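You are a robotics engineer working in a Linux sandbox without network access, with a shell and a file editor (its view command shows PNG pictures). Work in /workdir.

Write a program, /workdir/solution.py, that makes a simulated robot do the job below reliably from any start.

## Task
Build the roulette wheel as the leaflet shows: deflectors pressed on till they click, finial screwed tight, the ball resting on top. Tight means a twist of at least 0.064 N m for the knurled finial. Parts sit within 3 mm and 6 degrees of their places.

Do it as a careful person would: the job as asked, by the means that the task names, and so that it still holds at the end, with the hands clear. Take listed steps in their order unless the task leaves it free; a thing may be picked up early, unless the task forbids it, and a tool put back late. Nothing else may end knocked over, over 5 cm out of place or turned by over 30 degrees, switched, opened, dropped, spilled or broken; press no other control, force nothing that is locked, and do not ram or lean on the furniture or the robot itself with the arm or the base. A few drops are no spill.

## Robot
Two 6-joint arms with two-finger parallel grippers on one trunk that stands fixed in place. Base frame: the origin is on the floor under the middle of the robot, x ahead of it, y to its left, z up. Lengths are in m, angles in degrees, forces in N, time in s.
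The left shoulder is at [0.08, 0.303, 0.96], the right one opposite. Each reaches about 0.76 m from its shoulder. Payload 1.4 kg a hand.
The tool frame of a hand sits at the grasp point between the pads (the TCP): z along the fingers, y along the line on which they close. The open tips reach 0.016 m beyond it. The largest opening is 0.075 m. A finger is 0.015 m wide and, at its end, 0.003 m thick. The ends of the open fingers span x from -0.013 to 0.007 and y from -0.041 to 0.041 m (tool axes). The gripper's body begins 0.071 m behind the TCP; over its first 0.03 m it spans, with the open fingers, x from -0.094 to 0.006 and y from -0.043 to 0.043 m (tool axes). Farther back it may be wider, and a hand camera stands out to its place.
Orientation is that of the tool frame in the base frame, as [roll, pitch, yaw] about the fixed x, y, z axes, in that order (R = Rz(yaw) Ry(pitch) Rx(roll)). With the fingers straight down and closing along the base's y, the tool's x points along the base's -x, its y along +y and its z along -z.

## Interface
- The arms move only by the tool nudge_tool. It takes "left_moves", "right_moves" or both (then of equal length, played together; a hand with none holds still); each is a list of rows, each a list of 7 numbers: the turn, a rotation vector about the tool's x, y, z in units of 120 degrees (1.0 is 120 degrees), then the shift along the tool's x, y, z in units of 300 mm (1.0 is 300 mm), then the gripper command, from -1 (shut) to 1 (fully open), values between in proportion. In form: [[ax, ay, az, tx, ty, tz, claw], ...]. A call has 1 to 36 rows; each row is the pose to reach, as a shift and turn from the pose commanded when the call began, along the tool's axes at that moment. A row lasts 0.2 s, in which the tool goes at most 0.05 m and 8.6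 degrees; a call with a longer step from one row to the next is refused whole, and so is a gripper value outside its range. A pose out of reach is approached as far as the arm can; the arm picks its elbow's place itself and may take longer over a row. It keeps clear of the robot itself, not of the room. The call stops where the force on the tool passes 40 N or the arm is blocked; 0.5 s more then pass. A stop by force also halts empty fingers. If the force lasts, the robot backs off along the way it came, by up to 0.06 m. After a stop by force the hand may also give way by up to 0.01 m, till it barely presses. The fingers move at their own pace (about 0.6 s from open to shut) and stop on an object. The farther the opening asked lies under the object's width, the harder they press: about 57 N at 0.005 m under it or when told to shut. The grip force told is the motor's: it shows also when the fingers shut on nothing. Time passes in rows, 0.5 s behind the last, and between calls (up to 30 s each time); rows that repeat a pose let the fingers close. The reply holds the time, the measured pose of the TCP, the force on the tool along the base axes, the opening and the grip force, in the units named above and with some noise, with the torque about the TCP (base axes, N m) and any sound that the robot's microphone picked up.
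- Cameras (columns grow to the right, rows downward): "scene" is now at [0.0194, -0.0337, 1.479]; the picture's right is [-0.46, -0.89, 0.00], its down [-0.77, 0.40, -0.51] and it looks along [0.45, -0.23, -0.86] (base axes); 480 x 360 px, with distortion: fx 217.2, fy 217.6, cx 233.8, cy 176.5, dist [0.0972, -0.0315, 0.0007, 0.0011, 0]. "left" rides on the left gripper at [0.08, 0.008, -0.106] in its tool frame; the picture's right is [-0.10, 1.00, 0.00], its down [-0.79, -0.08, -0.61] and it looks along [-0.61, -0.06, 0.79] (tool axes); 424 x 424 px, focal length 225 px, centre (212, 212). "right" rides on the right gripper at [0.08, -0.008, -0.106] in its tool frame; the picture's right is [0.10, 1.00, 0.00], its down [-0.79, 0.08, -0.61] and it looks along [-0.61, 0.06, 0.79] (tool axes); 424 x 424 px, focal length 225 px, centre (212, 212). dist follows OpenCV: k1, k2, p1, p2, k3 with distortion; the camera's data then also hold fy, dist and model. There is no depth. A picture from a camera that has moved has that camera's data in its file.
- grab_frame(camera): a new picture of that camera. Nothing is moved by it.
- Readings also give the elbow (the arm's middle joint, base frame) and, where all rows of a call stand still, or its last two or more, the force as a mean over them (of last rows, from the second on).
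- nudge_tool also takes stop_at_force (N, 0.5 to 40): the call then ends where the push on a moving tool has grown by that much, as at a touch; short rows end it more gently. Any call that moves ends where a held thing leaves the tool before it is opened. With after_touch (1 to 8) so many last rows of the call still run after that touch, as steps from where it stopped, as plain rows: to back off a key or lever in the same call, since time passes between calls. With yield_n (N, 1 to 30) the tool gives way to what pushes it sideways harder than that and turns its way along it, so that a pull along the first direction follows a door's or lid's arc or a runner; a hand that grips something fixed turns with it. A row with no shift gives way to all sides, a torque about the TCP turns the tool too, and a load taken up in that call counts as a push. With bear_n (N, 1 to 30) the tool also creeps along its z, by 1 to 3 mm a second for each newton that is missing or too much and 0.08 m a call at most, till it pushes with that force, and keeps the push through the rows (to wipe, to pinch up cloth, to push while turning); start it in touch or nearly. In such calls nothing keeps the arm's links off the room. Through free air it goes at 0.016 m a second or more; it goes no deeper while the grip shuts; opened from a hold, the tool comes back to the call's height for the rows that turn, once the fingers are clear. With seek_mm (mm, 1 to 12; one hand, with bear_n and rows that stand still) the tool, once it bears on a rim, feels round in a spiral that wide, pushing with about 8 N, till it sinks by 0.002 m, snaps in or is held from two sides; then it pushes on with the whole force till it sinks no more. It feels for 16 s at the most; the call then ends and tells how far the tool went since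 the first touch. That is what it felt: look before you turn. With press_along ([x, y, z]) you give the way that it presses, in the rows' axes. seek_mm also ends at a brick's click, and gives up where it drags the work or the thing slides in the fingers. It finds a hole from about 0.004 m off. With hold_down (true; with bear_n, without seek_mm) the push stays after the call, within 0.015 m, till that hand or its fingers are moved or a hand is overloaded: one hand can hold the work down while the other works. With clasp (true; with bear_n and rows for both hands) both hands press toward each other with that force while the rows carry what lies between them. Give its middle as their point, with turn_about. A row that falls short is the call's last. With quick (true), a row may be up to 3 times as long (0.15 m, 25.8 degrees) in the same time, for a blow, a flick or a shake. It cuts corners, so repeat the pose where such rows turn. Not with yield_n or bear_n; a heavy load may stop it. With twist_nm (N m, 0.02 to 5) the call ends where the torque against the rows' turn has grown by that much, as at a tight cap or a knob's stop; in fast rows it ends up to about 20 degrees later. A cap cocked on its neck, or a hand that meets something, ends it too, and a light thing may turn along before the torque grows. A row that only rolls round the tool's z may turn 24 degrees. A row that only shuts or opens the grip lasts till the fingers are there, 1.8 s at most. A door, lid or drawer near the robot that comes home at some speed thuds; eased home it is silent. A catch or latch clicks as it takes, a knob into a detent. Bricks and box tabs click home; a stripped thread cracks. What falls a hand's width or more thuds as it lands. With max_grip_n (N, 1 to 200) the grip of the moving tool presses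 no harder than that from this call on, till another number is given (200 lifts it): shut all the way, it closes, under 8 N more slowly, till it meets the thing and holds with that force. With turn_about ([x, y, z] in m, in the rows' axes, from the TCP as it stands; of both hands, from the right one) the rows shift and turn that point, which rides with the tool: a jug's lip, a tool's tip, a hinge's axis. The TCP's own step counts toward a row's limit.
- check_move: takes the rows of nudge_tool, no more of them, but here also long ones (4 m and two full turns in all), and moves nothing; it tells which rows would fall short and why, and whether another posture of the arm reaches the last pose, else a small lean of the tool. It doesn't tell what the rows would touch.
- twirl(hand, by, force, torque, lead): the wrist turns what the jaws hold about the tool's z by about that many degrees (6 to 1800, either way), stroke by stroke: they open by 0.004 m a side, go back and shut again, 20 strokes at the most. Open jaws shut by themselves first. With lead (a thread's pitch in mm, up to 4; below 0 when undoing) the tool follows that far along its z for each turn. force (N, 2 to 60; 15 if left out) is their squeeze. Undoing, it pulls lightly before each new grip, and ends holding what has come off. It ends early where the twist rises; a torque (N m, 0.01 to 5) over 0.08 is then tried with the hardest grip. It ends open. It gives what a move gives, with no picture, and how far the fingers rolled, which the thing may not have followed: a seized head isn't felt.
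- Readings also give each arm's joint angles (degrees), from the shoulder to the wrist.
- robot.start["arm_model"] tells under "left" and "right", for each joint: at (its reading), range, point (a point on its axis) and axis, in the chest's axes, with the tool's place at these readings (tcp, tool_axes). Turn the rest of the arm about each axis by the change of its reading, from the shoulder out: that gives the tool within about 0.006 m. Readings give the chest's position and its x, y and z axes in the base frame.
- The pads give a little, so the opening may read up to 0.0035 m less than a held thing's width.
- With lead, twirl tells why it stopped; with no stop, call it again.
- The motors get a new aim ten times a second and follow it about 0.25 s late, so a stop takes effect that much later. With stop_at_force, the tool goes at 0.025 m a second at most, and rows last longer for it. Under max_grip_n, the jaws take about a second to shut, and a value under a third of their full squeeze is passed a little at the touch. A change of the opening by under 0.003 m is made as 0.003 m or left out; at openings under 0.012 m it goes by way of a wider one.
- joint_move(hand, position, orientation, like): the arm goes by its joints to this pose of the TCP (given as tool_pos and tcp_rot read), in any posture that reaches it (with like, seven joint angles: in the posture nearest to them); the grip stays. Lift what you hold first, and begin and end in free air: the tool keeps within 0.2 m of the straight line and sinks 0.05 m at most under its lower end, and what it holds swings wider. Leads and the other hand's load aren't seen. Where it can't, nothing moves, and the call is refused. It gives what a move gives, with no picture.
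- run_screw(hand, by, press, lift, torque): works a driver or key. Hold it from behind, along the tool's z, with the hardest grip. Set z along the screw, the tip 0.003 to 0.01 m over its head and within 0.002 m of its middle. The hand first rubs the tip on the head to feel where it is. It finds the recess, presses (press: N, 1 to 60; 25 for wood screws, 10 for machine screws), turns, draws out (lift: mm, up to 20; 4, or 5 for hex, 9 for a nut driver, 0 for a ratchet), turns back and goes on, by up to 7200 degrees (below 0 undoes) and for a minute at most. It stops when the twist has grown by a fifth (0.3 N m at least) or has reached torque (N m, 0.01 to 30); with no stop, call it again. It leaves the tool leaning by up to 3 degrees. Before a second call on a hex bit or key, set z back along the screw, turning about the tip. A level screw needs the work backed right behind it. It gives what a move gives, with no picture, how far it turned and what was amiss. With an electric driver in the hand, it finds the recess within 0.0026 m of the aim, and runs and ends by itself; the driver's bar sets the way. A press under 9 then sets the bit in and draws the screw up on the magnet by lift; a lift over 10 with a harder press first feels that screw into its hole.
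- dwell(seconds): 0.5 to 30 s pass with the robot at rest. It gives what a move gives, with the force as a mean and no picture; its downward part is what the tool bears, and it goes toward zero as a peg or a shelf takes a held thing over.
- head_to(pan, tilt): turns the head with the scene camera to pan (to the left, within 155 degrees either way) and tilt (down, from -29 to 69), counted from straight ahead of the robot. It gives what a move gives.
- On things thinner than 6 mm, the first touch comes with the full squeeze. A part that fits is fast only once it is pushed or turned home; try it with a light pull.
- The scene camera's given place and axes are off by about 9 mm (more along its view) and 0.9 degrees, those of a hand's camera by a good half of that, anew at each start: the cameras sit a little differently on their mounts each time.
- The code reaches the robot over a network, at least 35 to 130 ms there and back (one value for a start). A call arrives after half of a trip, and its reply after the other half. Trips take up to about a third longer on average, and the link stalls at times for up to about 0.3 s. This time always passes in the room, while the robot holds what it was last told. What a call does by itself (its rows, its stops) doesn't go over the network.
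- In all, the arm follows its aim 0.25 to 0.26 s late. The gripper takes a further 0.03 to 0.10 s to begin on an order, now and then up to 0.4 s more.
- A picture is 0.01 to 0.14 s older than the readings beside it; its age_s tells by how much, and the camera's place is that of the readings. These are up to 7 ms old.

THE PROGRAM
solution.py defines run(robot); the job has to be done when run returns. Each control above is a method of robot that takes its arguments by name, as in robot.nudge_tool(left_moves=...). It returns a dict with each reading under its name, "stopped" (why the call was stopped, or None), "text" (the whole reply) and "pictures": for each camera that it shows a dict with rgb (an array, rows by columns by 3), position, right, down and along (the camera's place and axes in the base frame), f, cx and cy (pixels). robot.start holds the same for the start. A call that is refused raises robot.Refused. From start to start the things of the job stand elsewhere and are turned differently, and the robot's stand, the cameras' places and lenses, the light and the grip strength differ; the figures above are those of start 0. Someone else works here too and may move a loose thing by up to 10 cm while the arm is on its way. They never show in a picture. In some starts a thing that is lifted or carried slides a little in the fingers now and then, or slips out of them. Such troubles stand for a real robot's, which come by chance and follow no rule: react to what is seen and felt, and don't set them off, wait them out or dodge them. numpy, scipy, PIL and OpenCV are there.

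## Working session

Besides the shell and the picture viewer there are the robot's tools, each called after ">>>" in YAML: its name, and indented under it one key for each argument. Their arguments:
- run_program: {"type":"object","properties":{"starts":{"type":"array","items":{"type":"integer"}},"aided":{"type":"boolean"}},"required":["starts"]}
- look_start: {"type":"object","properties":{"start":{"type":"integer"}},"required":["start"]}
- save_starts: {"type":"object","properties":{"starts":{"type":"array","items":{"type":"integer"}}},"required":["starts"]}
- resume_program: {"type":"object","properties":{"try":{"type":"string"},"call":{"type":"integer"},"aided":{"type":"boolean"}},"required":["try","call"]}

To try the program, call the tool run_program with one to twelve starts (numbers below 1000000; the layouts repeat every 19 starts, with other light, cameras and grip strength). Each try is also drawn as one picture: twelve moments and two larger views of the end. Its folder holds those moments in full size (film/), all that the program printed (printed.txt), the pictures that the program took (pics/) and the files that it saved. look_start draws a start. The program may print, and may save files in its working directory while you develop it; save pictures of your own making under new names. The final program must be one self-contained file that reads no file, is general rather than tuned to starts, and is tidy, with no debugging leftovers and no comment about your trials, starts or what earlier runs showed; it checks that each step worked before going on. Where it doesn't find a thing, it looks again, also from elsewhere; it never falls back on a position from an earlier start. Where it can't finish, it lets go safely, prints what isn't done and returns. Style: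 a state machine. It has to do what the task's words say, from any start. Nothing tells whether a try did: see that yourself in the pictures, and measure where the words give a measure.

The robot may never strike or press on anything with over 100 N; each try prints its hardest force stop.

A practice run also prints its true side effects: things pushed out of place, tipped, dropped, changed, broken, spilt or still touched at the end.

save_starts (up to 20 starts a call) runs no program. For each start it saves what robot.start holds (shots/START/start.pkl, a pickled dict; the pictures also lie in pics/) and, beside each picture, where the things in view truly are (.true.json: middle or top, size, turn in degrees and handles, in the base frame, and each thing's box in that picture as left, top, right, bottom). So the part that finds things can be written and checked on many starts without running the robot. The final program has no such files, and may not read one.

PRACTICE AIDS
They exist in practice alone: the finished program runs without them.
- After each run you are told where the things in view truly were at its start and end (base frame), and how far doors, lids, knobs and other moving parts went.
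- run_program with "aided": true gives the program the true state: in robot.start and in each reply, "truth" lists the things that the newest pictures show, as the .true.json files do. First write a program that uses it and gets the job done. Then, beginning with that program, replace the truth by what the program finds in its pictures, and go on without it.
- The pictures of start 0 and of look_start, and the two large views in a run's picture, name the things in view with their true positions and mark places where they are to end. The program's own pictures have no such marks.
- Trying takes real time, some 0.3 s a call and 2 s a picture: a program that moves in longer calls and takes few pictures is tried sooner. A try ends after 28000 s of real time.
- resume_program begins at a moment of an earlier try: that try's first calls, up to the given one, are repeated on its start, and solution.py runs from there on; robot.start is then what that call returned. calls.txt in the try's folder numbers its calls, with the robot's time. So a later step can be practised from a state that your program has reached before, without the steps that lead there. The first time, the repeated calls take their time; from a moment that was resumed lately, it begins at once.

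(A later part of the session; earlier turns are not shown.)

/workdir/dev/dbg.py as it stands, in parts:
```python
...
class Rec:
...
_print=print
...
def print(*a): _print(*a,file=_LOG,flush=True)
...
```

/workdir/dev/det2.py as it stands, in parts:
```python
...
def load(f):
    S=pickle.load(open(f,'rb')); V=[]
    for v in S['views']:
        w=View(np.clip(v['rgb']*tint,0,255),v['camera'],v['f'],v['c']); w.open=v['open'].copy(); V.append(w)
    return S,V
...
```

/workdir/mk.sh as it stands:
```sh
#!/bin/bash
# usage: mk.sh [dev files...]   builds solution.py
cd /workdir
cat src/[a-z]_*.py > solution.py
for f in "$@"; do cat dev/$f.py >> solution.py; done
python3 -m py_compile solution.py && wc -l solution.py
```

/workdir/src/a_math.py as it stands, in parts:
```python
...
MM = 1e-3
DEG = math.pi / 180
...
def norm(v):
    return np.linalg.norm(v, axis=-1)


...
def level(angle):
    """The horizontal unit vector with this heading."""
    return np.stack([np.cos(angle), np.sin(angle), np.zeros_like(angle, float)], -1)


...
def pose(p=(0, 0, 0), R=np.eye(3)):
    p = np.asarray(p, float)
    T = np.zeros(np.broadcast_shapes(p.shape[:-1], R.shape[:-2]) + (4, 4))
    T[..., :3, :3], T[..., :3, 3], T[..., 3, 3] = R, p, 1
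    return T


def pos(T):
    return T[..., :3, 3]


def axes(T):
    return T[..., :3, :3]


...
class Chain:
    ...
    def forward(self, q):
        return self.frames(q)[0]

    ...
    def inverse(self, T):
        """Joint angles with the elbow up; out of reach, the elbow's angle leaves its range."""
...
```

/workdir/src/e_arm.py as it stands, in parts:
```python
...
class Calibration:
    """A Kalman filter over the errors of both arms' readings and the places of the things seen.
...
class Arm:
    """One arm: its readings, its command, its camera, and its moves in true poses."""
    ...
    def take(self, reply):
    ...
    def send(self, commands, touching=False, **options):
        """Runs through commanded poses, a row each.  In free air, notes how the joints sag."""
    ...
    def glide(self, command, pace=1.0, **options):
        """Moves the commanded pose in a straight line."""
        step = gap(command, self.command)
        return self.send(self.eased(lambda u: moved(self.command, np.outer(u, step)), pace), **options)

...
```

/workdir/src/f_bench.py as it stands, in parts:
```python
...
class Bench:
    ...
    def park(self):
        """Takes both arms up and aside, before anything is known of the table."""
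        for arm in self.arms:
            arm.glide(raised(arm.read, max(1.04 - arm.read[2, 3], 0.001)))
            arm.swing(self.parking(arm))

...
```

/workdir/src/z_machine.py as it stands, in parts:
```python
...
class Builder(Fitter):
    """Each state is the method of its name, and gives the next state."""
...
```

```bash
cd /workdir && cat > /tmp/a.py <<'E'
import pickle,numpy as np
start,log,_=pickle.load(open('runs/047_start63/log.pkl','rb'))
print([ (j['range']) for j in start['arm_model']['right']['joints']] if 'joints' in start['arm_model']['right'] else start['arm_model']['right'])
for k in list(range(398,416))+list(range(444,451)):
    n,kw,rep,_=log[k-1]
    print(k,n,len(kw.get('right_moves',[])),rep.get('clock'),rep.get('right_joint angles'),rep.get('right_force'),rep.get('right_ft_torque'),rep['text'][:0])
for k in (401,402,403,404,415,447): print(k,log[k-1][2]['text'][:700],'\n')
E
python3 /tmp/a.py; cat dev/only_reach.py
```

```text
{'at': [-16.14, 6.3, 0.0, 100.07, 74.0, 90.14, -16.18], 'range': [[-148.0, 173.0], [-88.0, 118.0], [0.0, 0.0], [2.0, 175.0], [-88.0, 88.0], [2.0, 178.0], [-118.0, 118.0]], 'point': [[0.06, -0.3, -0.0409], [0.0792, -0.3055, 0.0], [0.0792, -0.3055, 0.0], [0.1071, -0.3136, 0.2624], [0.3491, -0.3836, 0.2509], [0.3866, -0.3945, 0.1767], [0.3484, -0.3836, 0.1416]], 'axis': [[0.0, 0.0, 1.0], [0.278, 0.9606, 0.0], [0.0, 0.0, 0.0], [0.278, 0.9606, 0.0], [0.278, 0.9606, 0.0], [-0.9606, 0.278, 0.0065], [-0.0069, -0.0005, -1.0]], 'slides': [False, False, False, False, False, False, False], 'tcp': [0.3035, -0.3836, 0.0109], 'tool_axes': [[-1.0, -0.0007, 0.0069], [-0.0007, 1.0, -0.0005], [-0.0069, -0.0005, -1.0]]}
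398 nudge_tool 6 656.4 [15.3, 78.2, 0.0, 30.8, 13.6, 75.6, -7.6] [5.0, 1.1, -1.1] [0.0, 0.06, 0.01] 
399 nudge_tool 2 657.4 [15.2, 77.7, 0.0, 29.3, 13.5, 75.6, -7.5] [-0.4, -0.8, -0.1] [0.03, 0.0, -0.01] 
400 grab_frame 0 None None None None 
401 nudge_tool 5 659.7 [15.6, 83.9, 0.0, 25.9, 12.8, 76.2, -7.5] [-14.7, -3.9, 2.4] [-0.04, 0.02, 0.04] 
402 nudge_tool 5 661.2 [15.6, 83.8, 0.0, 29.5, 12.1, 76.2, -7.3] [7.0, 3.1, -2.8] [0.04, 0.06, 0.04] 
403 nudge_tool 10 663.8 [15.7, 86.7, 0.0, 22.9, 16.4, 76.2, -7.0] [-11.9, -3.1, -1.1] [-0.03, 0.07, 0.0] 
404 nudge_tool 7 665.9 [15.5, 85.7, 0.0, 15.5, 15.2, 75.9, -7.4] [-0.2, 0.1, -0.1] [-0.03, 0.1, -0.02] 
405 nudge_tool 5 667.5 [15.2, 81.8, 0.0, 18.3, 11.5, 76.1, -7.5] [-3.7, -0.6, 1.1] [0.0, -0.01, -0.02] 
406 nudge_tool 8 670.2 [15.4, 84.5, 0.0, 28.5, 11.7, 76.3, -7.4] [5.4, 1.5, -0.4] [-0.03, 0.13, 0.0] 
407 nudge_tool 7 672.2 [15.7, 84.2, 0.0, 28.4, 12.1, 76.0, -7.5] [-16.7, -5.1, 0.4] [-0.06, 0.02, 0.02] 
408 grab_frame 0 None None None None 
409 nudge_tool 6 674.6 [14.9, 81.4, 0.0, 24.7, 9.4, 74.2, -9.0] [-4.6, -0.9, 0.6] [0.04, -0.06, -0.01] 
410 nudge_tool 6 676.5 [14.9, 85.4, 0.0, 27.6, 12.7, 74.1, -9.0] [-7.5, -1.6, -0.5] [-0.06, 0.1, -0.01] 
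411 nudge_tool 6 678.3 [14.8, 82.1, 0.0, 25.4, 10.7, 73.9, -8.7] [-4.2, -1.0, -0.8] [-0.02, 0.04, 0.01] 
412 nudge_tool 5 680.0 [14.9, 84.4, 0.0, 26.1, 11.2, 74.0, -9.0] [-5.8, -0.9, -0.6] [-0.01, 0.04, -0.06] 
413 nudge_tool 1 680.8 [15.0, 84.0, 0.0, 26.3, 11.3, 74.0, -9.0] [-5.2, -1.6, -1.3] [0.01, 0.08, 0.03] 
414 nudge_tool 1 681.6 [15.1, 82.7, 0.0, 28.7, 12.0, 74.1, -8.9] [-36.0, -9.7, 1.1] [0.01, -0.05, -0.02] 
415 nudge_tool 15 682.4 [15.0, 84.8, 0.0, 28.6, 13.2, 74.0, -8.9] [6.0, 1.3, -1.3] [0.0, 0.03, 0.01] 
444 nudge_tool 6 727.7 [15.1, 79.2, 0.0, 28.4, 14.8, 75.8, -7.7] [-6.5, -1.3, -0.2] [0.02, -0.09, 0.0] 
445 nudge_tool 2 728.8 [15.2, 79.1, 0.0, 28.0, 14.7, 75.8, -7.7] [-2.9, -1.4, 0.8] [0.01, -0.02, -0.01] 
446 grab_frame 0 None None None None 
447 nudge_tool 5 731.2 [15.7, 84.8, 0.0, 26.0, 14.3, 76.1, -7.5] [-4.0, -1.3, 0.4] [-0.05, 0.09, 0.01] 
448 nudge_tool 8 733.0 [15.5, 86.0, 0.0, 24.3, 14.5, 76.2, -7.5] [-2.0, -0.3, -0.6] [-0.04, 0.0, 0.01] 
449 nudge_tool 8 735.3 [15.6, 85.4, 0.0, 25.4, 15.0, 76.0, -7.4] [4.1, 1.7, -1.5] [-0.05, 0.09, -0.01] 
450 nudge_tool 19 739.7 [15.5, 66.3, 0.0, 22.1, 35.8, 76.0, -7.4] [-7.0, -1.8, -1.6] [0.03, -0.08, -0.03] 
401 clock: 659.7
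left_tool_pos: [0.1776, 0.4655, 1.0683]
left_tcp_rot: [-179.6, 19.9, -124.8]
left_force: [-0.1, -0.1, 0.0]
left_ft_torque: [0.03, -0.02, 0.01]
left_gripper_width: 0.0258
left_gripper_force: 0.1
left_joint angles: [-55.0, -19.7, 0.0, 99.9, 79.8, 89.7, 0.2]
left_elbow: [0.0211, 0.244, 1.2092]
right_tool_pos: [0.7342, -0.077, 0.7972]
right_tcp_rot: [178.1, 58.4, -150.4]
right_force: [-14.7, -3.9, 2.4]
right_ft_torque: [-0.04, 0.02, 0.04]
right_gripper_width: 0.0389
right_gripper_force: 0.2
right_joint angles: [15.6, 83.9, 0.0, 25.9, 12.8, 76.2, -7.5]
right_elbow: [0.332, -0.2241, 0.9881]
right joints allow a turn about the tool's z of: [10.0, -110.0]
chest position: [0.0, -0.0002,  

402 clock: 661.2
left_tool_pos: [0.1776, 0.4655, 1.0683]
left_tcp_rot: [-179.6, 19.9, -124.8]
left_force: [0.2, 0.2, -0.7]
left_ft_torque: [-0.01, 0.0, -0.01]
left_gripper_width: 0.0258
left_gripper_force: 0.1
left_joint angles: [-55.0, -19.7, 0.0, 99.9, 79.8, 89.7, 0.2]
left_elbow: [0.0211, 0.244, 1.2092]
right_tool_pos: [0.724, -0.0788, 0.7738]
right_tcp_rot: [176.6, 55.7, -151.7]
right_force: [7.0, 3.1, -2.8]
right_ft_torque: [0.04, 0.06, 0.04]
right_gripper_width: 0.0389
right_gripper_force: 0.1
right_joint angles: [15.6, 83.8, 0.0, 29.5, 12.1, 76.2, -7.3]
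right_elbow: [0.332, -0.2241, 0.9881]
right joints allow a turn about the tool's z of: [120.0, -110.0]
chest position: [0.0, -0.0002, 0.9 

403 clock: 663.8
left_tool_pos: [0.1776, 0.4655, 1.0683]
left_tcp_rot: [-179.6, 19.9, -124.8]
left_force: [-0.2, 0.7, -0.2]
left_ft_torque: [0.01, 0.0, -0.04]
left_gripper_width: 0.0258
left_gripper_force: 0.0
left_joint angles: [-55.0, -19.7, 0.0, 99.9, 79.8, 89.7, 0.2]
left_elbow: [0.0211, 0.244, 1.2092]
right_tool_pos: [0.725, -0.0774, 0.7749]
right_tcp_rot: [176.0, 55.1, -152.3]
right_force: [-11.9, -3.1, -1.1]
right_ft_torque: [-0.03, 0.07, 0.0]
right_gripper_width: 0.0389
right_gripper_force: 0.1
right_joint angles: [15.7, 86.7, 0.0, 22.9, 16.4, 76.2, -7.0]
right_elbow: [0.3328, -0.2231, 0.9748]
right joints allow a turn about the tool's z of: [0.0, -110.0]
chest position: [0.0, -0.0002, 0 

404 clock: 665.9
left_tool_pos: [0.1776, 0.4655, 1.0683]
left_tcp_rot: [-179.6, 19.9, -124.8]
left_force: [-0.1, 0.6, -0.2]
left_ft_torque: [-0.03, 0.0, -0.01]
left_gripper_width: 0.0258
left_gripper_force: 0.0
left_joint angles: [-55.0, -19.7, 0.0, 99.9, 79.8, 89.7, 0.2]
left_elbow: [0.0211, 0.244, 1.2092]
right_tool_pos: [0.7522, -0.072, 0.8469]
right_tcp_rot: [-179.0, 64.4, -147.7]
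right_force: [-0.2, 0.1, -0.1]
right_ft_torque: [-0.03, 0.1, -0.02]
right_gripper_width: 0.0389
right_gripper_force: 0.0
right_joint angles: [15.5, 85.7, 0.0, 15.5, 15.2, 75.9, -7.4]
right_elbow: [0.3331, -0.224, 0.98]
right joints allow a turn about the tool's z of: [0.0, -110.0]
chest position: [0.0, -0.0002, 0.9 

415 clock: 682.4
left_tool_pos: [0.1776, 0.4656, 1.0683]
left_tcp_rot: [-179.6, 19.9, -124.8]
left_force: [-0.5, 0.1, 1.0]
left_ft_torque: [0.01, 0.03, -0.05]
left_gripper_width: 0.0258
left_gripper_force: 0.2
left_joint angles: [-55.0, -19.6, 0.0, 99.9, 79.8, 89.7, 0.2]
left_elbow: [0.0211, 0.244, 1.2092]
right_tool_pos: [0.7208, -0.0817, 0.7665]
right_tcp_rot: [176.2, 54.9, -149.9]
right_force: [6.0, 1.3, -1.3]
right_ft_torque: [0.0, 0.03, 0.01]
right_gripper_width: 0.0389
right_gripper_force: 0.0
right_joint angles: [15.0, 84.8, 0.0, 28.6, 13.2, 74.0, -8.9]
right_elbow: [0.3329, -0.2272, 0.9841]
right joints allow a turn about the tool's z of: [130.0, -110.0]
chest position: [0.0, -0.0002, 0. 

447 clock: 731.2
left_tool_pos: [0.1776, 0.4656, 1.0683]
left_tcp_rot: [-179.6, 19.9, -124.8]
left_force: [0.2, 0.6, 0.5]
left_ft_torque: [0.03, -0.03, -0.01]
left_gripper_width: 0.0258
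left_gripper_force: 0.1
left_joint angles: [-55.0, -19.6, 0.0, 99.9, 79.8, 89.7, 0.2]
left_elbow: [0.0211, 0.244, 1.2092]
right_tool_pos: [0.7265, -0.0767, 0.781]
right_tcp_rot: [176.9, 56.0, -151.2]
right_force: [-4.0, -1.3, 0.4]
right_ft_torque: [-0.05, 0.09, 0.01]
right_gripper_width: 0.0389
right_gripper_force: 0.1
right_joint angles: [15.7, 84.8, 0.0, 26.0, 14.3, 76.1, -7.5]
right_elbow: [0.3321, -0.2229, 0.984]
right joints allow a turn about the tool's z of: [120.0, -110.0]
chest position: [0.0, -0.0002, 0 


def run(robot):
    global ROBOT
    ROBOT=Rec(robot); B=Builder(ROBOT); B.park(); arm=B.arms[0]; ch=arm.chain
    np.set_printoptions(precision=1)
    def rzp(T): return np.array([norm((pos(T)-ch.base)[:2])*1e3,T[2,3]*1e3,np.arccos(-T[2,2])/DEG])
    def J(): return np.array(arm.reply['right_joint angles'])[[1,3,4]]
    def go(q,rows):
        q0=ch.inverse(arm.command); u=np.arange(1,rows+1)/rows
        arm.send(ch.forward(q0+np.outer(u,q-q0)),touching=True)
    def tell(tag,q): _print(tag,'J-q',J()-q[1:4]/DEG,'d',rzp(arm.read)-rzp(ch.forward(q)),'F %.0f'%norm(arm.force),'t',arm.reply['clock'],'STOP' if arm.reply['stopped'] else '','REACH' if 'out of reach' in arm.reply['text'] else '')
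    def Q(s,e,w): return np.array([-40,s,e,w,0,0])*DEG
    go(Q(40,70,20),20)
    for e in (40,32,28,25,22,19,16):
        q=Q(85-e/2,e,20-e/2+7); go(q,8); tell(f'e{e}',q)
        for k in range(3): arm.send([arm.command],touching=True); tell('   hold',q)
        arm.take(ROBOT.dwell(seconds=3)); tell('   dwell',q)
        q=q+np.array([0,3,0,0,0,0])*DEG; go(q,6); tell('   down',q)
        arm.send([arm.command],touching=True); tell('   hold',q)
        q=q-np.array([0,3,0,0,0,0])*DEG; go(q,6); tell('   up',q)
    pickle.dump((robot.start,ROBOT.log,ROBOT.marks),open('log.pkl','wb'))
```

```bash
cd /workdir && python3 - <<'E'
import pickle
start,log,_=pickle.load(open('runs/047_start63/log.pkl','rb'))
for k in (398,401,402,403,404,405,415,447): print(k,repr(log[k-1][2]['text'].split('head pan')[1][:400]))
E
cat > dev/only_reach.py <<'E'

def run(robot):
    global ROBOT
    ROBOT=Rec(robot); B=Builder(ROBOT); B.park(); arm=B.arms[0]; ch=arm.chain
    np.set_printoptions(precision=1)
    def rzp(T): return np.array([norm((pos(T)-ch.base)[:2])*1e3,T[2,3]*1e3,np.arccos(-T[2,2])/DEG])
    def J(): return np.array(arm.reply['right_joint angles'])[[1,3,4]]
    def go(q,rows):
        q0=ch.inverse(arm.command); u=np.arange(1,rows+1)/rows
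        arm.send(ch.forward(q0+np.outer(u,q-q0)),touching=True)
    def tell(tag,q): _print(tag,'J-q',J()-q[1:4]/DEG,'d',rzp(arm.read)-rzp(ch.forward(q)),'F %.0f'%norm(arm.force),'t',arm.reply['clock'],'STOP' if arm.reply['stopped'] else '','REACH' if 'out of reach' in arm.reply['text'] else '')
    for swing,ds,yaw in ((-40,-14,-14),(-100,0,-14),(-100,0,0)):
        def Q(s,e,w): return np.array([swing,s+ds,e,w,yaw,-7.5])*DEG
        _print('---',swing,ds,yaw)
        go(Q(45,60,28),24); go(Q(59.8,50,28.4),8)
        q=Q(78,28.4,14.1); go(q,6); tell('a',q)
        for k in range(2): arm.send([arm.command],touching=True); tell('   hold',q)
        q=Q(85.8,17.6,15.4); arm.glide(ch.forward(q),0.3,touching=True); tell('b',q)
        for k in range(3): arm.send([arm.command],touching=True); tell('   hold',q)
        arm.take(ROBOT.dwell(seconds=3)); tell('   dwell',q)
        q=Q(84.9,20.9,13); arm.glide(ch.forward(q),0.3,touching=True); tell('c',q)
        for k in range(2): arm.send([arm.command],touching=True); tell('   hold',q)
        go(Q(45,60,28),12)
    pickle.dump((robot.start,ROBOT.log,ROBOT.marks),open('log.pkl','wb'))
E
./mk.sh dbg only_reach
```

```text
398 ', tilt: [15.5, 50.0]'
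401 ', tilt: [15.5, 50.0]'
402 ', tilt: [15.5, 50.0]\nstops so far: 1, the hardest at 40 N\nstopped in row 5 (right hand): the force on the tool passed its limit at 40 N (the readings are from after the stop); the commanded pose is now the measured one'
403 ', tilt: [15.5, 50.0]\nstops so far: 1, the hardest at 40 N'
404 ', tilt: [15.5, 50.0]\nstops so far: 1, the hardest at 40 N'
405 ', tilt: [15.5, 50.0]\nstops so far: 1, the hardest at 40 N'
415 ', tilt: [15.5, 50.0]\nstops so far: 3, the hardest at 40 N\nstopped in row 1 (right hand): the arm was blocked; the commanded pose is now the measured one'
447 ', tilt: [15.5, 50.0]\nstops so far: 5, the hardest at 74 N\nstopped in row 5 (right hand): the force on the tool passed its limit at 74 N (the readings are from after the stop); the commanded pose is now the measured one'
2357 solution.py
```

>>> run_program:
  starts: [63]
  aided: true

```text
start 63: the program ran to its end; ended at 83 s after 46 calls; force stops 0; side effects: none; picture: runs/051_start63/film.png
truly, at the start (base frame, m): roulette bowl middle [0.499, 0.032, 0.797], turned -45.0 degrees; white spacer middle [0.548, -0.156, 0.741], turned -107.0 degrees; ball bearing middle [0.607, -0.228, 0.74], turned 77.0 degrees; numbered wheel middle [0.738, -0.074, 0.752], turned -43.0 degrees; wooden cone middle [0.317, 0.171, 0.749], turned 38.0 degrees; brass turret middle [0.245, 0.106, 0.747], turned 91.0 degrees; cross handle middle [0.441, 0.262, 0.74], turned -38.0 degrees; red collar middle [0.39, 0.315, 0.738], turned 74.0 degrees; knurled finial middle [0.452, 0.38, 0.747], turned 109.0 degrees; diamond deflector middle [0.312, 0.377, 0.74], turned 73.0 degrees; diamond deflector middle [0.542, 0.225, 0.74], turned 100.0 degrees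; diamond deflector middle [0.238, 0.391, 0.74], turned 163.0 degrees; diamond deflector middle [0.27, 0.288, 0.74], turned -15.0 degrees
truly, at the end (base frame, m): roulette bowl middle [0.499, 0.032, 0.797], turned -45.0 degrees; white spacer middle [0.548, -0.156, 0.741], turned -107.0 degrees; ball bearing middle [0.607, -0.228, 0.74], turned 77.0 degrees; numbered wheel middle [0.738, -0.074, 0.752], turned -43.0 degrees; wooden cone middle [0.317, 0.171, 0.749], turned 38.0 degrees; brass turret middle [0.245, 0.106, 0.747], turned 91.0 degrees; cross handle middle [0.441, 0.262, 0.74], turned -38.0 degrees; red collar middle [0.39, 0.315, 0.738], turned 74.0 degrees; knurled finial middle [0.452, 0.38, 0.747], turned 109.0 degrees; diamond deflector middle [0.312, 0.377, 0.74], turned 73.0 degrees; diamond deflector middle [0.542, 0.225, 0.74], turned 100.0 degrees; diamond deflector middle [0.238, 0.391, 0.74], turned 163.0 degrees; diamond deflector middle [0.27, 0.288, 0.74], turned -15.0 degrees
--- -40 -14 -14
a J-q [-1.8  2.8 -1.4] d [-2.4  3.8  0.3] F 7 t 18.3  
   hold J-q [-1.7  3.2 -1.5] d [-2.6 -0.1 -0.1] F 2 t 19.1  
   hold J-q [-1.7  3.2 -1.5] d [-2.6 -0.1 -0.1] F 1 t 19.9  
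b J-q [-2.5  5.1 -2.2] d [-2.1 -2.  -0.4] F 3 t 21.6  
   hold J-q [-2.3  3.9 -2. ] d [-1.4  3.8  0.3] F 2 t 22.4  
   hold J-q [-2.3  3.9 -2. ] d [-1.4  3.9  0.3] F 1 t 23.2  
   hold J-q [-2.3  3.9 -2. ] d [-1.4  3.9  0.3] F 2 t 24.1  
   dwell J-q [-2.3  3.9 -2. ] d [-1.4  3.9  0.3] F 2 t 27.7  
c J-q [-1.2  2.2 -0.6] d [-1.9 -0.5 -0.3] F 1 t 28.6  
   hold J-q [-1.3  2.1 -0.7] d [-1.6  1.5 -0.1] F 3 t 29.4  
   hold J-q [-1.3  2.1 -0.7] d [-1.6  1.4 -0.1] F 3 t 30.2  
--- -100 0 -14
a J-q [-1.   0.9  0.4] d [-1.9  3.3 -0.4] F 3 t 42.8  
   hold J-q [-1.   0.9  0.4] d [-1.9  3.5 -0.4] F 3 t 43.6  
   hold J-q [-1.   0.9  0.4] d [-1.9  3.5 -0.3] F 3 t 44.5  
b J-q [-1.   1.1 -0.4] d [0.2 4.4 0.3] F 1 t 46.1  
   hold J-q [-1.   1.1 -0.4] d [0.3 4.6 0.3] F 2 t 47.0  
   hold J-q [-1.   1.1 -0.4] d [0.3 4.7 0.3] F 2 t 47.8  
   hold J-q [-1.   1.1 -0.4] d [0.3 4.7 0.3] F 1 t 48.6  
   dwell J-q [-1.   1.  -0.4] d [0.3 4.8 0.3] F 2 t 52.2  
c J-q [-0.2  0.1  0.5] d [-1.1 -0.  -0.4] F 4 t 53.3  
   hold J-q [-0.2  0.1  0.5] d [-1.2  0.6 -0.3] F 0 t 54.1  
   hold J-q [-0.2  0.   0.5] d [-1.2  0.6 -0.3] F 1 t 55.0  
--- -100 0 0
a J-q [-0.1 -0.9  0.9] d [-0.1  4.4  0.1] F 4 t 67.7  
   hold J-q [-0.2  0.1  0. ] d [-0.3  1.4  0.1] F 1 t 68.5  
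   hold J-q [-0.2  0.1  0. ] d [-0.4  1.4  0.1] F 1 t 69.4  
b J-q [-1.1  1.6 -0.4] d [-0.8  2.7 -0. ] F 2 t 71.0  
   hold J-q [-1.1  1.5 -0.4] d [-0.8  2.8 -0. ] F 1 t 71.8  
   hold J-q [-1.1  1.5 -0.4] d [-0.7  2.9 -0. ] F 2 t 72.7  
   hold J-q [-1.1  1.5 -0.4] d [-0.7  2.9 -0. ] F 2 t 73.5  
   dwell J-q [-1.1  1.5 -0.4] d [-0.7  3.  -0. ] F 2 t 77.1  
c J-q [ 0.  -0.8  0.5] d [0.6 4.4 0.3] F 3 t 78.0  
   hold J-q [ 0.  -0.6  0.5] d [-0.1  2.4 -0. ] F 1 t 78.8  
   hold J-q [ 0.  -0.6  0.5] d [-0.2  2.4 -0. ] F 1 t 79.7
```

```bash
cd /workdir && grep -n -E "^ *(39[5-9]|40[0-2])\b" runs/047_start63/calls.txt | cut -c1-150; python3 - <<'E'
import pickle
start,log,_=pickle.load(open('runs/047_start63/log.pkl','rb'))
rows=log[400][1]['right_moves']
open('solution.py','w').write(f'''
import numpy as np
ROWS={rows!r}
def run(robot):
    def tell(tag,r): print(tag,r['clock'],r['right_joint angles'],r['right_tool_pos'],r['right_force'],r['right_ft_torque'],r['stopped'])
    claw=ROWS[0][6]
    tell('start',robot.start)
    tell('401',robot.nudge_tool(right_moves=ROWS))
    for k in range(8): tell('hold',robot.nudge_tool(right_moves=[[0,0,0,0,0,0,claw]]))
    for k in range(8): tell('dwell',robot.dwell(seconds=0.5))
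    robot.grab_frame(camera='scene')
    for k in range(4):
        tell('back 1mm',robot.nudge_tool(right_moves=[[0,0,0,0,0,-1/300,claw]]))
        tell('hold',robot.nudge_tool(right_moves=[[0,0,0,0,0,0,claw]]))
''')
E
```

```text
395:395 650.6 s grab_frame
396:396 652.8 s nudge_tool
397:397 652.9 s grab_frame
398:398 656.4 s nudge_tool
399:399 657.4 s nudge_tool
400:400 657.5 s grab_frame
401:401 659.7 s nudge_tool
402:402 661.2 s nudge_tool
```

>>> resume_program:
  try: "047_start63"
  call: 400
  aided: true

```text
start 63: the program ran to its end; ended at 682 s after 26 calls; force stops 0; side effects: none; picture: runs/052_start63/film.png
truly, at the start (base frame, m): roulette bowl middle [0.499, 0.032, 0.797], turned -45.0 degrees; white spacer middle [0.548, -0.156, 0.741], turned -107.0 degrees; ball bearing middle [0.607, -0.228, 0.74], turned 77.0 degrees; numbered wheel middle [0.738, -0.074, 0.752], turned -43.0 degrees; wooden cone middle [0.317, 0.171, 0.749], turned 38.0 degrees; brass turret middle [0.245, 0.106, 0.747], turned 91.0 degrees; cross handle middle [0.441, 0.262, 0.74], turned -38.0 degrees; red collar middle [0.39, 0.315, 0.738], turned 74.0 degrees; knurled finial middle [0.452, 0.38, 0.747], turned 109.0 degrees; diamond deflector middle [0.312, 0.377, 0.74], turned 73.0 degrees; diamond deflector middle [0.542, 0.225, 0.74], turned 100.0 degrees; diamond deflector middle [0.238, 0.391, 0.74], turned 163.0 degrees; diamond deflector middle [0.27, 0.288, 0.74], turned -15.0 degrees
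truly, at the end (base frame, m): roulette bowl middle [0.498, 0.032, 0.797], turned -45.0 degrees; ball bearing middle [0.499, 0.032, 0.76], turned 57.0 degrees; numbered wheel middle [0.75, -0.07, 0.752], turned -40.0 degrees; wooden cone middle [0.317, 0.171, 0.749], turned 38.0 degrees; brass turret middle [0.245, 0.106, 0.747], turned 91.0 degrees; cross handle middle [0.441, 0.262, 0.74], turned -38.0 degrees; red collar middle [0.39, 0.315, 0.738], turned 74.0 degrees; knurled finial middle [0.452, 0.38, 0.747], turned 109.0 degrees; diamond deflector middle [0.425, 0.105, 0.79], turned -45.0 degrees; diamond deflector middle [0.425, -0.042, 0.79], turned 135.0 degrees; diamond deflector middle [0.572, -0.042, 0.79], turned 138.0 degrees; diamond deflector middle [0.572, 0.105, 0.79], turned -46.0 degrees; ball stand middle [0.607, -0.141, 0.741], turned -31.0 degrees; roulette leaflet middle [0.787, 0.198, 0.868], turned -39.0 degrees
3.7, -9.0, 2.3] [-0.01, -0.03, 0.01] None
hold 663.4 [15.4, 83.4, 0.0, 29.7, 12.3, 75.8, -7.6] [0.7241, -0.08, 0.7765] [-33.7, -9.0, 3.2] [-0.01, -0.04, -0.01] None
hold 664.2 [15.4, 83.4, 0.0, 29.7, 12.3, 75.8, -7.6] [0.7241, -0.0799, 0.7765] [-33.3, -8.8, 3.5] [0.0, -0.02, 0.03] None
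hold 665.1 [15.4, 83.4, 0.0, 29.7, 12.3, 75.8, -7.6] [0.724, -0.0799, 0.7765] [-33.6, -9.0, 3.2] [-0.03, -0.01, -0.02] None
hold 665.9 [15.5, 83.4, 0.0, 29.7, 12.3, 75.8, -7.6] [0.724, -0.0799, 0.7765] [-33.0, -8.0, 2.9] [-0.03, -0.02, -0.01] None
dwell 667.0 [15.5, 83.4, 0.0, 29.7, 12.3, 75.8, -7.6] [0.724, -0.0798, 0.7765] [-33.0, -7.7, 3.3] [-0.02, -0.02, -0.02] None
dwell 668.2 [15.5, 83.4, 0.0, 29.7, 12.3, 75.8, -7.6] [0.724, -0.0798, 0.7765] [-32.8, -9.6, 4.5] [-0.06, 0.0, -0.03] None
dwell 669.3 [15.5, 83.4, 0.0, 29.7, 12.3, 75.8, -7.6] [0.724, -0.0797, 0.7765] [-33.5, -8.4, 3.8] [-0.07, 0.0, -0.02] None
dwell 670.4 [15.5, 83.4, 0.0, 29.7, 12.3, 75.8, -7.6] [0.724, -0.0797, 0.7765] [-33.2, -9.3, 3.4] [-0.05, 0.0, -0.01] None
dwell 671.6 [15.5, 83.4, 0.0, 29.7, 12.3, 75.8, -7.6] [0.724, -0.0796, 0.7765] [-32.7, -9.2, 4.0] [-0.02, 0.0, -0.02] None
dwell 672.7 [15.5, 83.4, 0.0, 29.7, 12.3, 75.8, -7.6] [0.724, -0.0796, 0.7765] [-34.1, -9.5, 2.9] [-0.06, -0.04, 0.01] None
dwell 673.8 [15.5, 83.4, 0.0, 29.7, 12.3, 75.8, -7.6] [0.7239, -0.0795, 0.7766] [-34.1, -8.5, 3.0] [-0.01, 0.0, 0.04] None
dwell 674.9 [15.5, 83.4, 0.0, 29.7, 12.3, 75.8, -7.6] [0.7239, -0.0795, 0.7766] [-32.6, -9.2, 3.1] [-0.06, -0.03, 0.0] None
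back 1mm 675.9 [15.5, 84.4, 0.0, 28.4, 13.3, 75.8, -7.6] [0.7226, -0.0801, 0.7713] [-13.0, -3.6, -0.7] [-0.02, 0.03, 0.02] None
hold 676.7 [15.5, 84.5, 0.0, 27.4, 13.3, 75.8, -7.6] [0.7257, -0.0792, 0.7775] [-13.2, -4.1, -1.3] [-0.04, 0.01, -0.01] None
back 1mm 677.5 [15.5, 83.2, 0.0, 25.7, 12.8, 75.8, -7.6] [0.7368, -0.0764, 0.8069] [-0.9, 0.1, 0.6] [-0.08, 0.1, 0.03] None
hold 678.4 [15.5, 83.1, 0.0, 24.1, 12.3, 75.8, -7.6] [0.7428, -0.0744, 0.8214] [3.3, 0.9, -0.2] [-0.01, 0.05, 0.0] None
back 1mm 679.2 [15.5, 81.9, 0.0, 25.2, 12.1, 75.8, -7.6] [0.743, -0.0744, 0.8287] [3.2, 0.7, -0.1] [0.0, 0.04, 0.0] None
hold 680.0 [15.5, 82.0, 0.0, 25.3, 12.0, 75.8, -7.6] [0.7428, -0.0744, 0.8282] [3.2, 1.2, 0.2] [0.0, 0.02, 0.0] None
back 1mm 680.9 [15.5, 81.4, 0.0, 26.6, 11.3, 75.8, -7.6] [0.742, -0.0748, 0.8262] [4.2, 0.2, -0.1] [0.0, 0.08, -0.01] None
hold 681.7 [15.5, 81.4, 0.0, 26.9, 11.3, 75.8, -7.6] [0.7411, -0.075, 0.824] [3.8, 0.8, -0.7] [-0.02, 0.01, 0.01] None
```

```bash
cd /workdir && cat > dev/only_reach.py <<'E'

def run(robot):
    global ROBOT
    ROBOT=Rec(robot); B=Builder(ROBOT); B.park(); arm=B.arms[0]; ch=arm.chain
    np.set_printoptions(precision=1)
    def rzp(T): return np.array([norm((pos(T)-ch.base)[:2])*1e3,T[2,3]*1e3,np.arccos(-T[2,2])/DEG])
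    def J(): return np.array(arm.reply['right_joint angles'])[[1,3,4]]
    def go(q,rows):
        q0=ch.inverse(arm.command); u=np.arange(1,rows+1)/rows
        arm.send(ch.forward(q0+np.outer(u,q-q0)),touching=True)
    def tell(tag,T): _print(tag,'q %.1f'%(ch.inverse(T)[2]/DEG),J(),rzp(arm.read)-rzp(T),'F %.0f'%norm(arm.force),'STOP' if arm.reply['stopped'] else '','REACH' if 'out of reach' in arm.reply['text'] else '')
    for swing,ds,yaw in ((-100,0,-14),):
        def Q(s,e,w): return np.array([swing,s+ds,e,w,yaw,-7.5])*DEG
        go(Q(45,60,28),24); go(Q(59.8,50,28.4),8)
        q=Q(78,34,10); go(q,8); T0=ch.forward(q); out=level(swing*DEG)
        for mm in (2,4,5,6,7,8,9,10,12,15,20,10,7,5,2):
            T=pose(pos(T0)+mm*MM*out,axes(T0)); arm.send([T]*2,touching=True); tell(f'{mm}',T)
            arm.send([arm.command]*2,touching=True); tell('   hold',T)
        go(Q(45,60,28),12)
    pickle.dump((robot.start,ROBOT.log,ROBOT.marks),open('log.pkl','wb'))
E
./mk.sh dbg only_reach
```

```text
2353 solution.py
```

>>> run_program:
  starts: [63]
  aided: true

```text
start 63: the program ran to its end; ended at 52 s after 38 calls; force stops 0; side effects: none; picture: runs/053_start63/film.png
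truly, at the start (base frame, m): roulette bowl middle [0.499, 0.032, 0.797], turned -45.0 degrees; white spacer middle [0.548, -0.156, 0.741], turned -107.0 degrees; ball bearing middle [0.607, -0.228, 0.74], turned 77.0 degrees; numbered wheel middle [0.738, -0.074, 0.752], turned -43.0 degrees; wooden cone middle [0.317, 0.171, 0.749], turned 38.0 degrees; brass turret middle [0.245, 0.106, 0.747], turned 91.0 degrees; cross handle middle [0.441, 0.262, 0.74], turned -38.0 degrees; red collar middle [0.39, 0.315, 0.738], turned 74.0 degrees; knurled finial middle [0.452, 0.38, 0.747], turned 109.0 degrees; diamond deflector middle [0.312, 0.377, 0.74], turned 73.0 degrees; diamond deflector middle [0.542, 0.225, 0.74], turned 100.0 degrees; diamond deflector middle [0.238, 0.391, 0.74], turned 163.0 degrees; diamond deflector middle [0.27, 0.288, 0.74], turned -15.0 degrees
truly, at the end (base frame, m): roulette bowl middle [0.499, 0.032, 0.797], turned -45.0 degrees; white spacer middle [0.548, -0.156, 0.741], turned -107.0 degrees; ball bearing middle [0.607, -0.228, 0.74], turned 77.0 degrees; numbered wheel middle [0.738, -0.074, 0.752], turned -43.0 degrees; wooden cone middle [0.317, 0.171, 0.749], turned 38.0 degrees; brass turret middle [0.245, 0.106, 0.747], turned 91.0 degrees; cross handle middle [0.441, 0.262, 0.74], turned -38.0 degrees; red collar middle [0.39, 0.315, 0.738], turned 74.0 degrees; knurled finial middle [0.452, 0.38, 0.747], turned 109.0 degrees; diamond deflector middle [0.312, 0.377, 0.74], turned 73.0 degrees; diamond deflector middle [0.542, 0.225, 0.74], turned 100.0 degrees; diamond deflector middle [0.238, 0.391, 0.74], turned 163.0 degrees; diamond deflector middle [0.27, 0.288, 0.74], turned -15.0 degrees
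2 q 31.3 [78.5 32.3 10.9] [-0.2  3.5  0.2] F 3  
   hold q 31.3 [78.5 32.3 10.9] [-0.2  3.6  0.2] F 2  
4 q 28.1 [79.9 29.4 12.1] [0.4 3.9 0.4] F 2  
   hold q 28.1 [79.9 29.4 12.1] [0.4 4.  0.4] F 2  
5 q 26.2 [81.1 27.  13.5] [0.7 4.6 0.4] F 3  
   hold q 26.2 [81.1 27.  13.5] [0.7 4.6 0.4] F 2  
6 q 23.9 [81.1 27.  13.5] [-0.3  4.7  0.4] F 2  
   hold q 23.9 [81.1 27.  13.5] [-0.3  4.7  0.4] F 3  
7 q 21.0 [82.5 24.1 14.9] [0.  4.8 0.4] F 1  
   hold q 21.0 [82.5 24.1 14.9] [0.  4.8 0.4] F 2  
8 q 14.9 [84.4 20.3 16.7] [0.4 4.2 0.5] F 4  
   hold q 14.9 [84.5 20.5 16.7] [-0.3  2.1  0.2] F 0  
9 q 13.3 [84.5 20.5 16.7] [-1.4  2.   0.2] F 1  
   hold q 13.3 [84.5 20.5 16.7] [-1.3  2.   0.2] F 1  
10 q 12.9 [85.3 18.3 17.9] [-1.2  5.   0.4] F 0  
   hold q 12.9 [85.3 18.3 17.9] [-1.2  5.1  0.4] F 2  
12 q 12.0 [85.3 18.3 17.9] [-3.2  5.1  0.5] F 2  REACH
   hold q 12.0 [85.3 18.3 17.9] [-3.2  5.1  0.5] F 1  
15 q 10.7 [85.5 17.9 18. ] [-5.8  4.9  0.5] F 1  REACH
   hold q 10.7 [85.5 17.9 18. ] [-5.8  5.   0.5] F 1  
20 q 8.4 [85.5 17.8 18. ] [-10.8   5.    0.5] F 0  REACH
   hold q 8.4 [85.5 17.8 18. ] [-10.8   5.    0.5] F 1  
10 q 12.9 [85.7 18.2 18.1] [-2.4  0.5  0. ] F 1  
   hold q 12.9 [85.7 18.2 18.1] [-2.4  0.4  0. ] F 1  
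7 q 21.0 [82.7 24.7 15. ] [-2.6 -2.8 -0.5] F 2  
   hold q 21.0 [82.7 24.7 15. ] [-2.7 -3.2 -0.5] F 2  
5 q 26.2 [81.7 26.8 13.9] [-1.4 -2.3 -0.4] F 2  
   hold q 26.2 [81.7 26.8 13.9] [-1.4 -2.3 -0.4] F 3  
2 q 31.3 [79.2 31.8 11.3] [-1.5 -2.9 -0.4] F 2  
   hold q 31.3 [79.2 31.9 11.3] [-1.5 -2.9 -0.4] F 2
```

View /workdir/runs/052_start63/film.png

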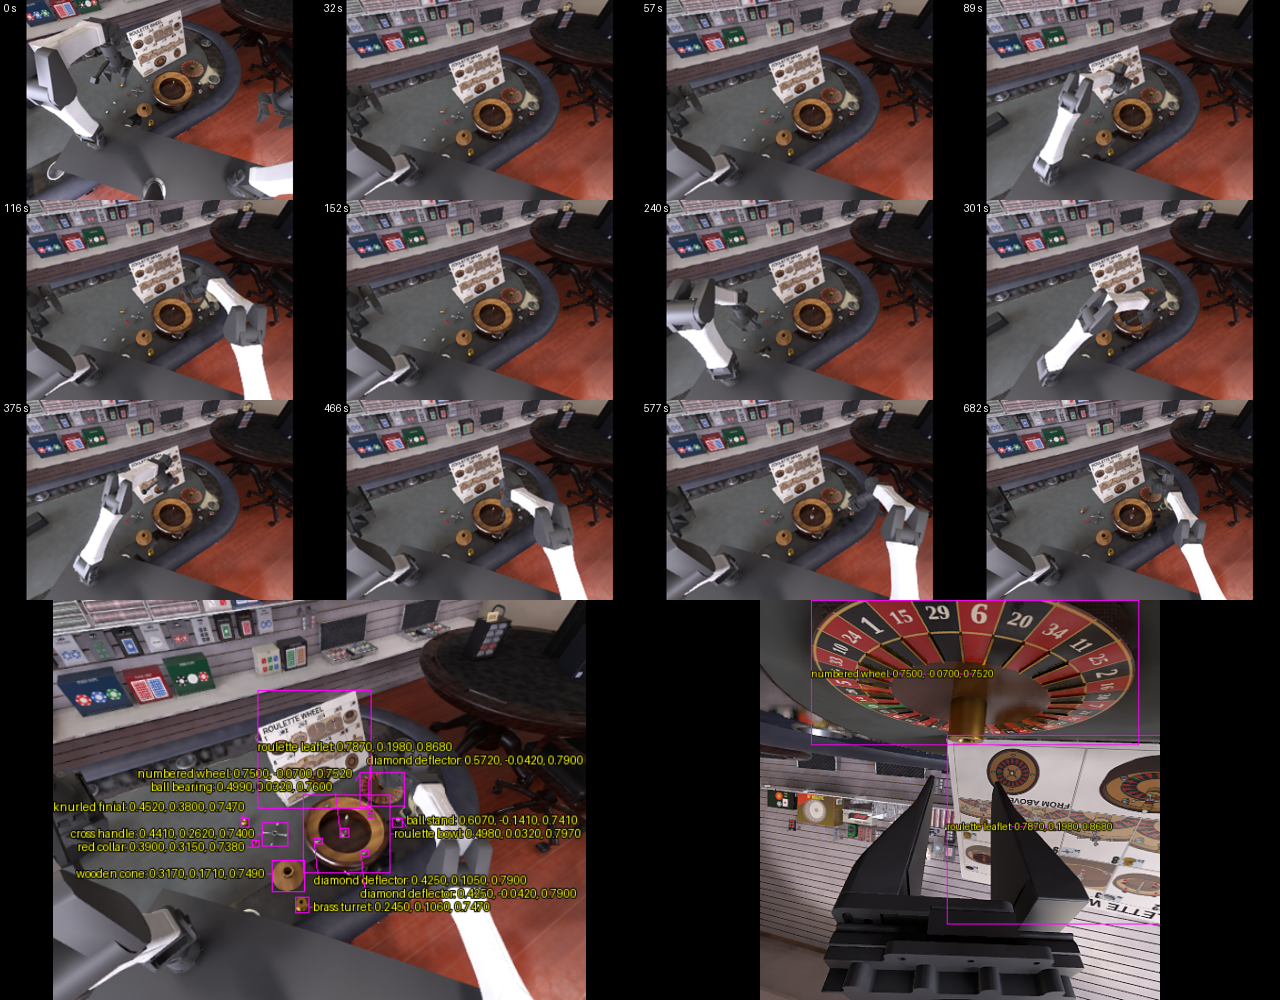

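```bash
cd /workdir && head -c 1500 runs/052_start63/printed.txt; ls runs/052_start63/film runs/052_start63/pics
```

```text
start 657.5 [15.2, 77.7, 0.0, 29.3, 13.5, 75.6, -7.5] [0.7372, -0.0789, 0.8444] [-1.1, -0.3, 0.1] [-0.02, -0.02, 0.03] None
401 659.2 [15.4, 82.7, 0.0, 25.8, 12.0, 75.8, -7.5] [0.7396, -0.0766, 0.8143] [-21.4, -6.5, 1.4] [-0.01, -0.02, 0.04] None
hold 660.0 [15.4, 83.4, 0.0, 29.8, 12.3, 75.8, -7.6] [0.7241, -0.0801, 0.7765] [-33.4, -9.2, 2.3] [0.0, -0.04, 0.02] None
hold 660.8 [15.4, 83.4, 0.0, 29.8, 12.3, 75.8, -7.6] [0.7241, -0.0801, 0.7765] [-32.4, -9.4, 2.9] [0.01, -0.06, 0.0] None
hold 661.8 [15.4, 83.4, 0.0, 29.7, 12.3, 75.8, -7.6] [0.7241, -0.0801, 0.7765] [-33.0, -9.6, 2.4] [-0.01, -0.03, 0.03] None
hold 662.6 [15.4, 83.4, 0.0, 29.7, 12.3, 75.8, -7.6] [0.7241, -0.08, 0.7765] [-33.7, -9.0, 2.3] [-0.01, -0.03, 0.01] None
hold 663.4 [15.4, 83.4, 0.0, 29.7, 12.3, 75.8, -7.6] [0.7241, -0.08, 0.7765] [-33.7, -9.0, 3.2] [-0.01, -0.04, -0.01] None
hold 664.2 [15.4, 83.4, 0.0, 29.7, 12.3, 75.8, -7.6] [0.7241, -0.0799, 0.7765] [-33.3, -8.8, 3.5] [0.0, -0.02, 0.03] None
hold 665.1 [15.4, 83.4, 0.0, 29.7, 12.3, 75.8, -7.6] [0.724, -0.0799, 0.7765] [-33.6, -9.0, 3.2] [-0.03, -0.01, -0.02] None
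hold 665.9 [15.5, 83.4, 0.0, 29.7, 12.3, 75.8, -7.6] [0.724, -0.0799, 0.7765] [-33.0, -8.0, 2.9] [-0.03, -0.02, -0.01] None
dwell 667.0 [15.5, 83.4, 0.0, 29.7, 12.3, 75.8, -7.6] [0.724, -0.0798, 0.7765] [-33.0, -7.7, 3.3] [-0.02, -0.02, -0.02] None
dwell 668.2 [15.5, 83.4, 0.0, 29.7, 12.3, 75.8, -7.6] [0.724, -0.0798, 0.7765] [-32.8, -9.6, 4.5] [-0.06, 0.0, -0.03] None
dwell 669.3 [15.5, 83.runs/052_start63/film:
00_0s.png
01_32s.png
02_57s.png
03_89s.png
04_116s.png
05_152s.png
06_240s.png
07_301s.png
08_375s.png
09_466s.png
10_577s.png
11_682s.png

runs/052_start63/pics:
444_right.json
444_right.png
462_scene.json
462_scene.png
```

```bash
cd /workdir && python3 - <<'E'
import pickle,numpy as np
R=pickle.load(open('/tmp/cmd_047_start63.pkl','rb'))
C=[r[2] for r in R if r[0]==399][0]
open('dev/only_reach.py','w').write('''
def run(robot):
    global ROBOT
    ROBOT=Rec(robot)
    class P(dict):
        pass
    robot.start['pictures']=dict(right=robot.grab_frame(camera='right')['pictures']['right'])
    robot.start.update({k:v for k,v in robot.dwell(seconds=0.5).items() if k!='pictures'})
    arm=Arm(ROBOT,'right',Calibration()); ch=arm.chain; arm.command=np.array(%r); arm.claw=0.05
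    np.set_printoptions(precision=1)
    def rzp(T): return np.array([norm((pos(T)-ch.base)[:2])*1e3,T[2,3]*1e3,np.arccos(-T[2,2])/DEG])
    def J(): return np.array(arm.reply['right_joint angles'])[[1,3,4]]
    def go(q,rows):
        q0=ch.inverse(arm.command); u=np.arange(1,rows+1)/rows
        arm.send(ch.forward(q0+np.outer(u,q-q0)),touching=True)
    def tell(tag,T): _print(tag,'q %%.1f'%%(ch.inverse(T)[2]/DEG),J(),rzp(arm.read)-rzp(T),'F %%.0f'%%norm(arm.force),'STOP' if arm.reply['stopped'] else '','REACH' if 'out of reach' in arm.reply['text'] else '')
    for swing,ds,yaw in ((15,-12,-14),(-100,0,-14)):
        def Q(s,e,w): return np.array([swing,s+ds,e,w,yaw,-7.5])*DEG
        go(Q(45,60,28),24); go(Q(59.8,50,28.4),8)
        q=Q(78,34,10); go(q,8); T0=ch.forward(q); out=level(swing*DEG)
        for mm in (2,4,5,6,7,8,9,10,12,7,5,2):
            T=pose(pos(T0)+mm*MM*out,axes(T0)); arm.send([T]*4,touching=True); tell(f'{mm}',T)
        go(Q(45,60,28),12)
''' % C.tolist())
E
./mk.sh dbg only_reach
```

```text
2356 solution.py
```

>>> resume_program:
  try: "047_start63"
  call: 400
  aided: true

```text
start 63: the program crashed; ended at 682 s after 15 calls; force stops 0; side effects: none; picture: runs/054_start63/film.png
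truly, at the start (base frame, m): roulette bowl middle [0.499, 0.032, 0.797], turned -45.0 degrees; white spacer middle [0.548, -0.156, 0.741], turned -107.0 degrees; ball bearing middle [0.607, -0.228, 0.74], turned 77.0 degrees; numbered wheel middle [0.738, -0.074, 0.752], turned -43.0 degrees; wooden cone middle [0.317, 0.171, 0.749], turned 38.0 degrees; brass turret middle [0.245, 0.106, 0.747], turned 91.0 degrees; cross handle middle [0.441, 0.262, 0.74], turned -38.0 degrees; red collar middle [0.39, 0.315, 0.738], turned 74.0 degrees; knurled finial middle [0.452, 0.38, 0.747], turned 109.0 degrees; diamond deflector middle [0.312, 0.377, 0.74], turned 73.0 degrees; diamond deflector middle [0.542, 0.225, 0.74], turned 100.0 degrees; diamond deflector middle [0.238, 0.391, 0.74], turned 163.0 degrees; diamond deflector middle [0.27, 0.288, 0.74], turned -15.0 degrees
truly, at the end (base frame, m): roulette bowl middle [0.498, 0.032, 0.797], turned -45.0 degrees; ball bearing middle [0.499, 0.032, 0.76], turned 57.0 degrees; numbered wheel middle [0.75, -0.07, 0.752], turned -40.0 degrees; wooden cone middle [0.317, 0.171, 0.749], turned 38.0 degrees; brass turret middle [0.245, 0.106, 0.747], turned 91.0 degrees; cross handle middle [0.441, 0.262, 0.74], turned -38.0 degrees; red collar middle [0.39, 0.315, 0.738], turned 74.0 degrees; knurled finial middle [0.452, 0.38, 0.747], turned 109.0 degrees; diamond deflector middle [0.425, 0.105, 0.79], turned -45.0 degrees; diamond deflector middle [0.425, -0.042, 0.79], turned 135.0 degrees; diamond deflector middle [0.572, -0.042, 0.79], turned 138.0 degrees; ball stand middle [0.607, -0.141, 0.741], turned -31.0 degrees; roulette leaflet middle [0.787, 0.198, 0.868], turned -39.0 degrees
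2 q 31.4 [66.3 32.9 10.1] [-0.4  4.3  0.6] F 3  
4 q 28.3 [67.6 30.9 11. ] [-0.8  0.8  0.4] F 4  
5 q 26.5 [68.3 29.3 11.7] [-0.3  3.8  0.7] F 3  
6 q 24.4 [69.1 27.3 12.8] [-0.4  5.2  0.8] F 5  
7 q 21.7 [70.1 24.5 14.1] [ 0.  10.2  1.2] F 6  
8 q 17.4 [70.1 24.5 14.1] [-0.9 10.2  1.2] F 4  
9 q 13.5 [72.8 28.  16.2] [-14.2 -57.   -6.8] F 27  
10 q 13.0 [72.8 27.9 16.2] [-15.1 -56.9  -6.8] F 27  
12 q 12.2 [72.8 27.9 16.3] [-17.1 -56.9  -6.8] F 27  REACH
Traceback (most recent call last):
  File "solution.py", line 2355, in run
    T=pose(pos(T0)+mm*MM*out,axes(T0)); arm.send([T]*4,touching=True); tell(f'{mm}',T)
                                        ~~~~~~~~^^^^^^^^^^^^^^^^^^^^^
  File "solution.py", line 1128, in send
    self.take(self.robot.nudge_tool(**{self.side + '_moves': rows.tolist()}, **options))
              ~~~~~~~~~~~~~~~~~~~~~^^^^^^^^^^^^^^^^^^^^^^^^^^^^^^^^^^^^^^^^^^^^^^^^^^^^
  File "solution.py", line 2289, in call
    try: rep=getattr(s.r,name)(**kw)
             ~~~~~~~~~~~~~~~~~^^^^^^
Refused: row 1 steps farther than a row can; nothing moved
```

```bash
cd /workdir && sed -i 's/for mm in (2,4,5,6,7,8,9,10,12,7,5,2)/for mm in (4,6,7,8,9,10,7,5)/; s/((15,-12,-14),(-100,0,-14))/((-100,-12,-14),(15,-12,0),(15,-30,-14))/' dev/only_reach.py && ./mk.sh dbg only_reach
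```

```text
2356 solution.py
```

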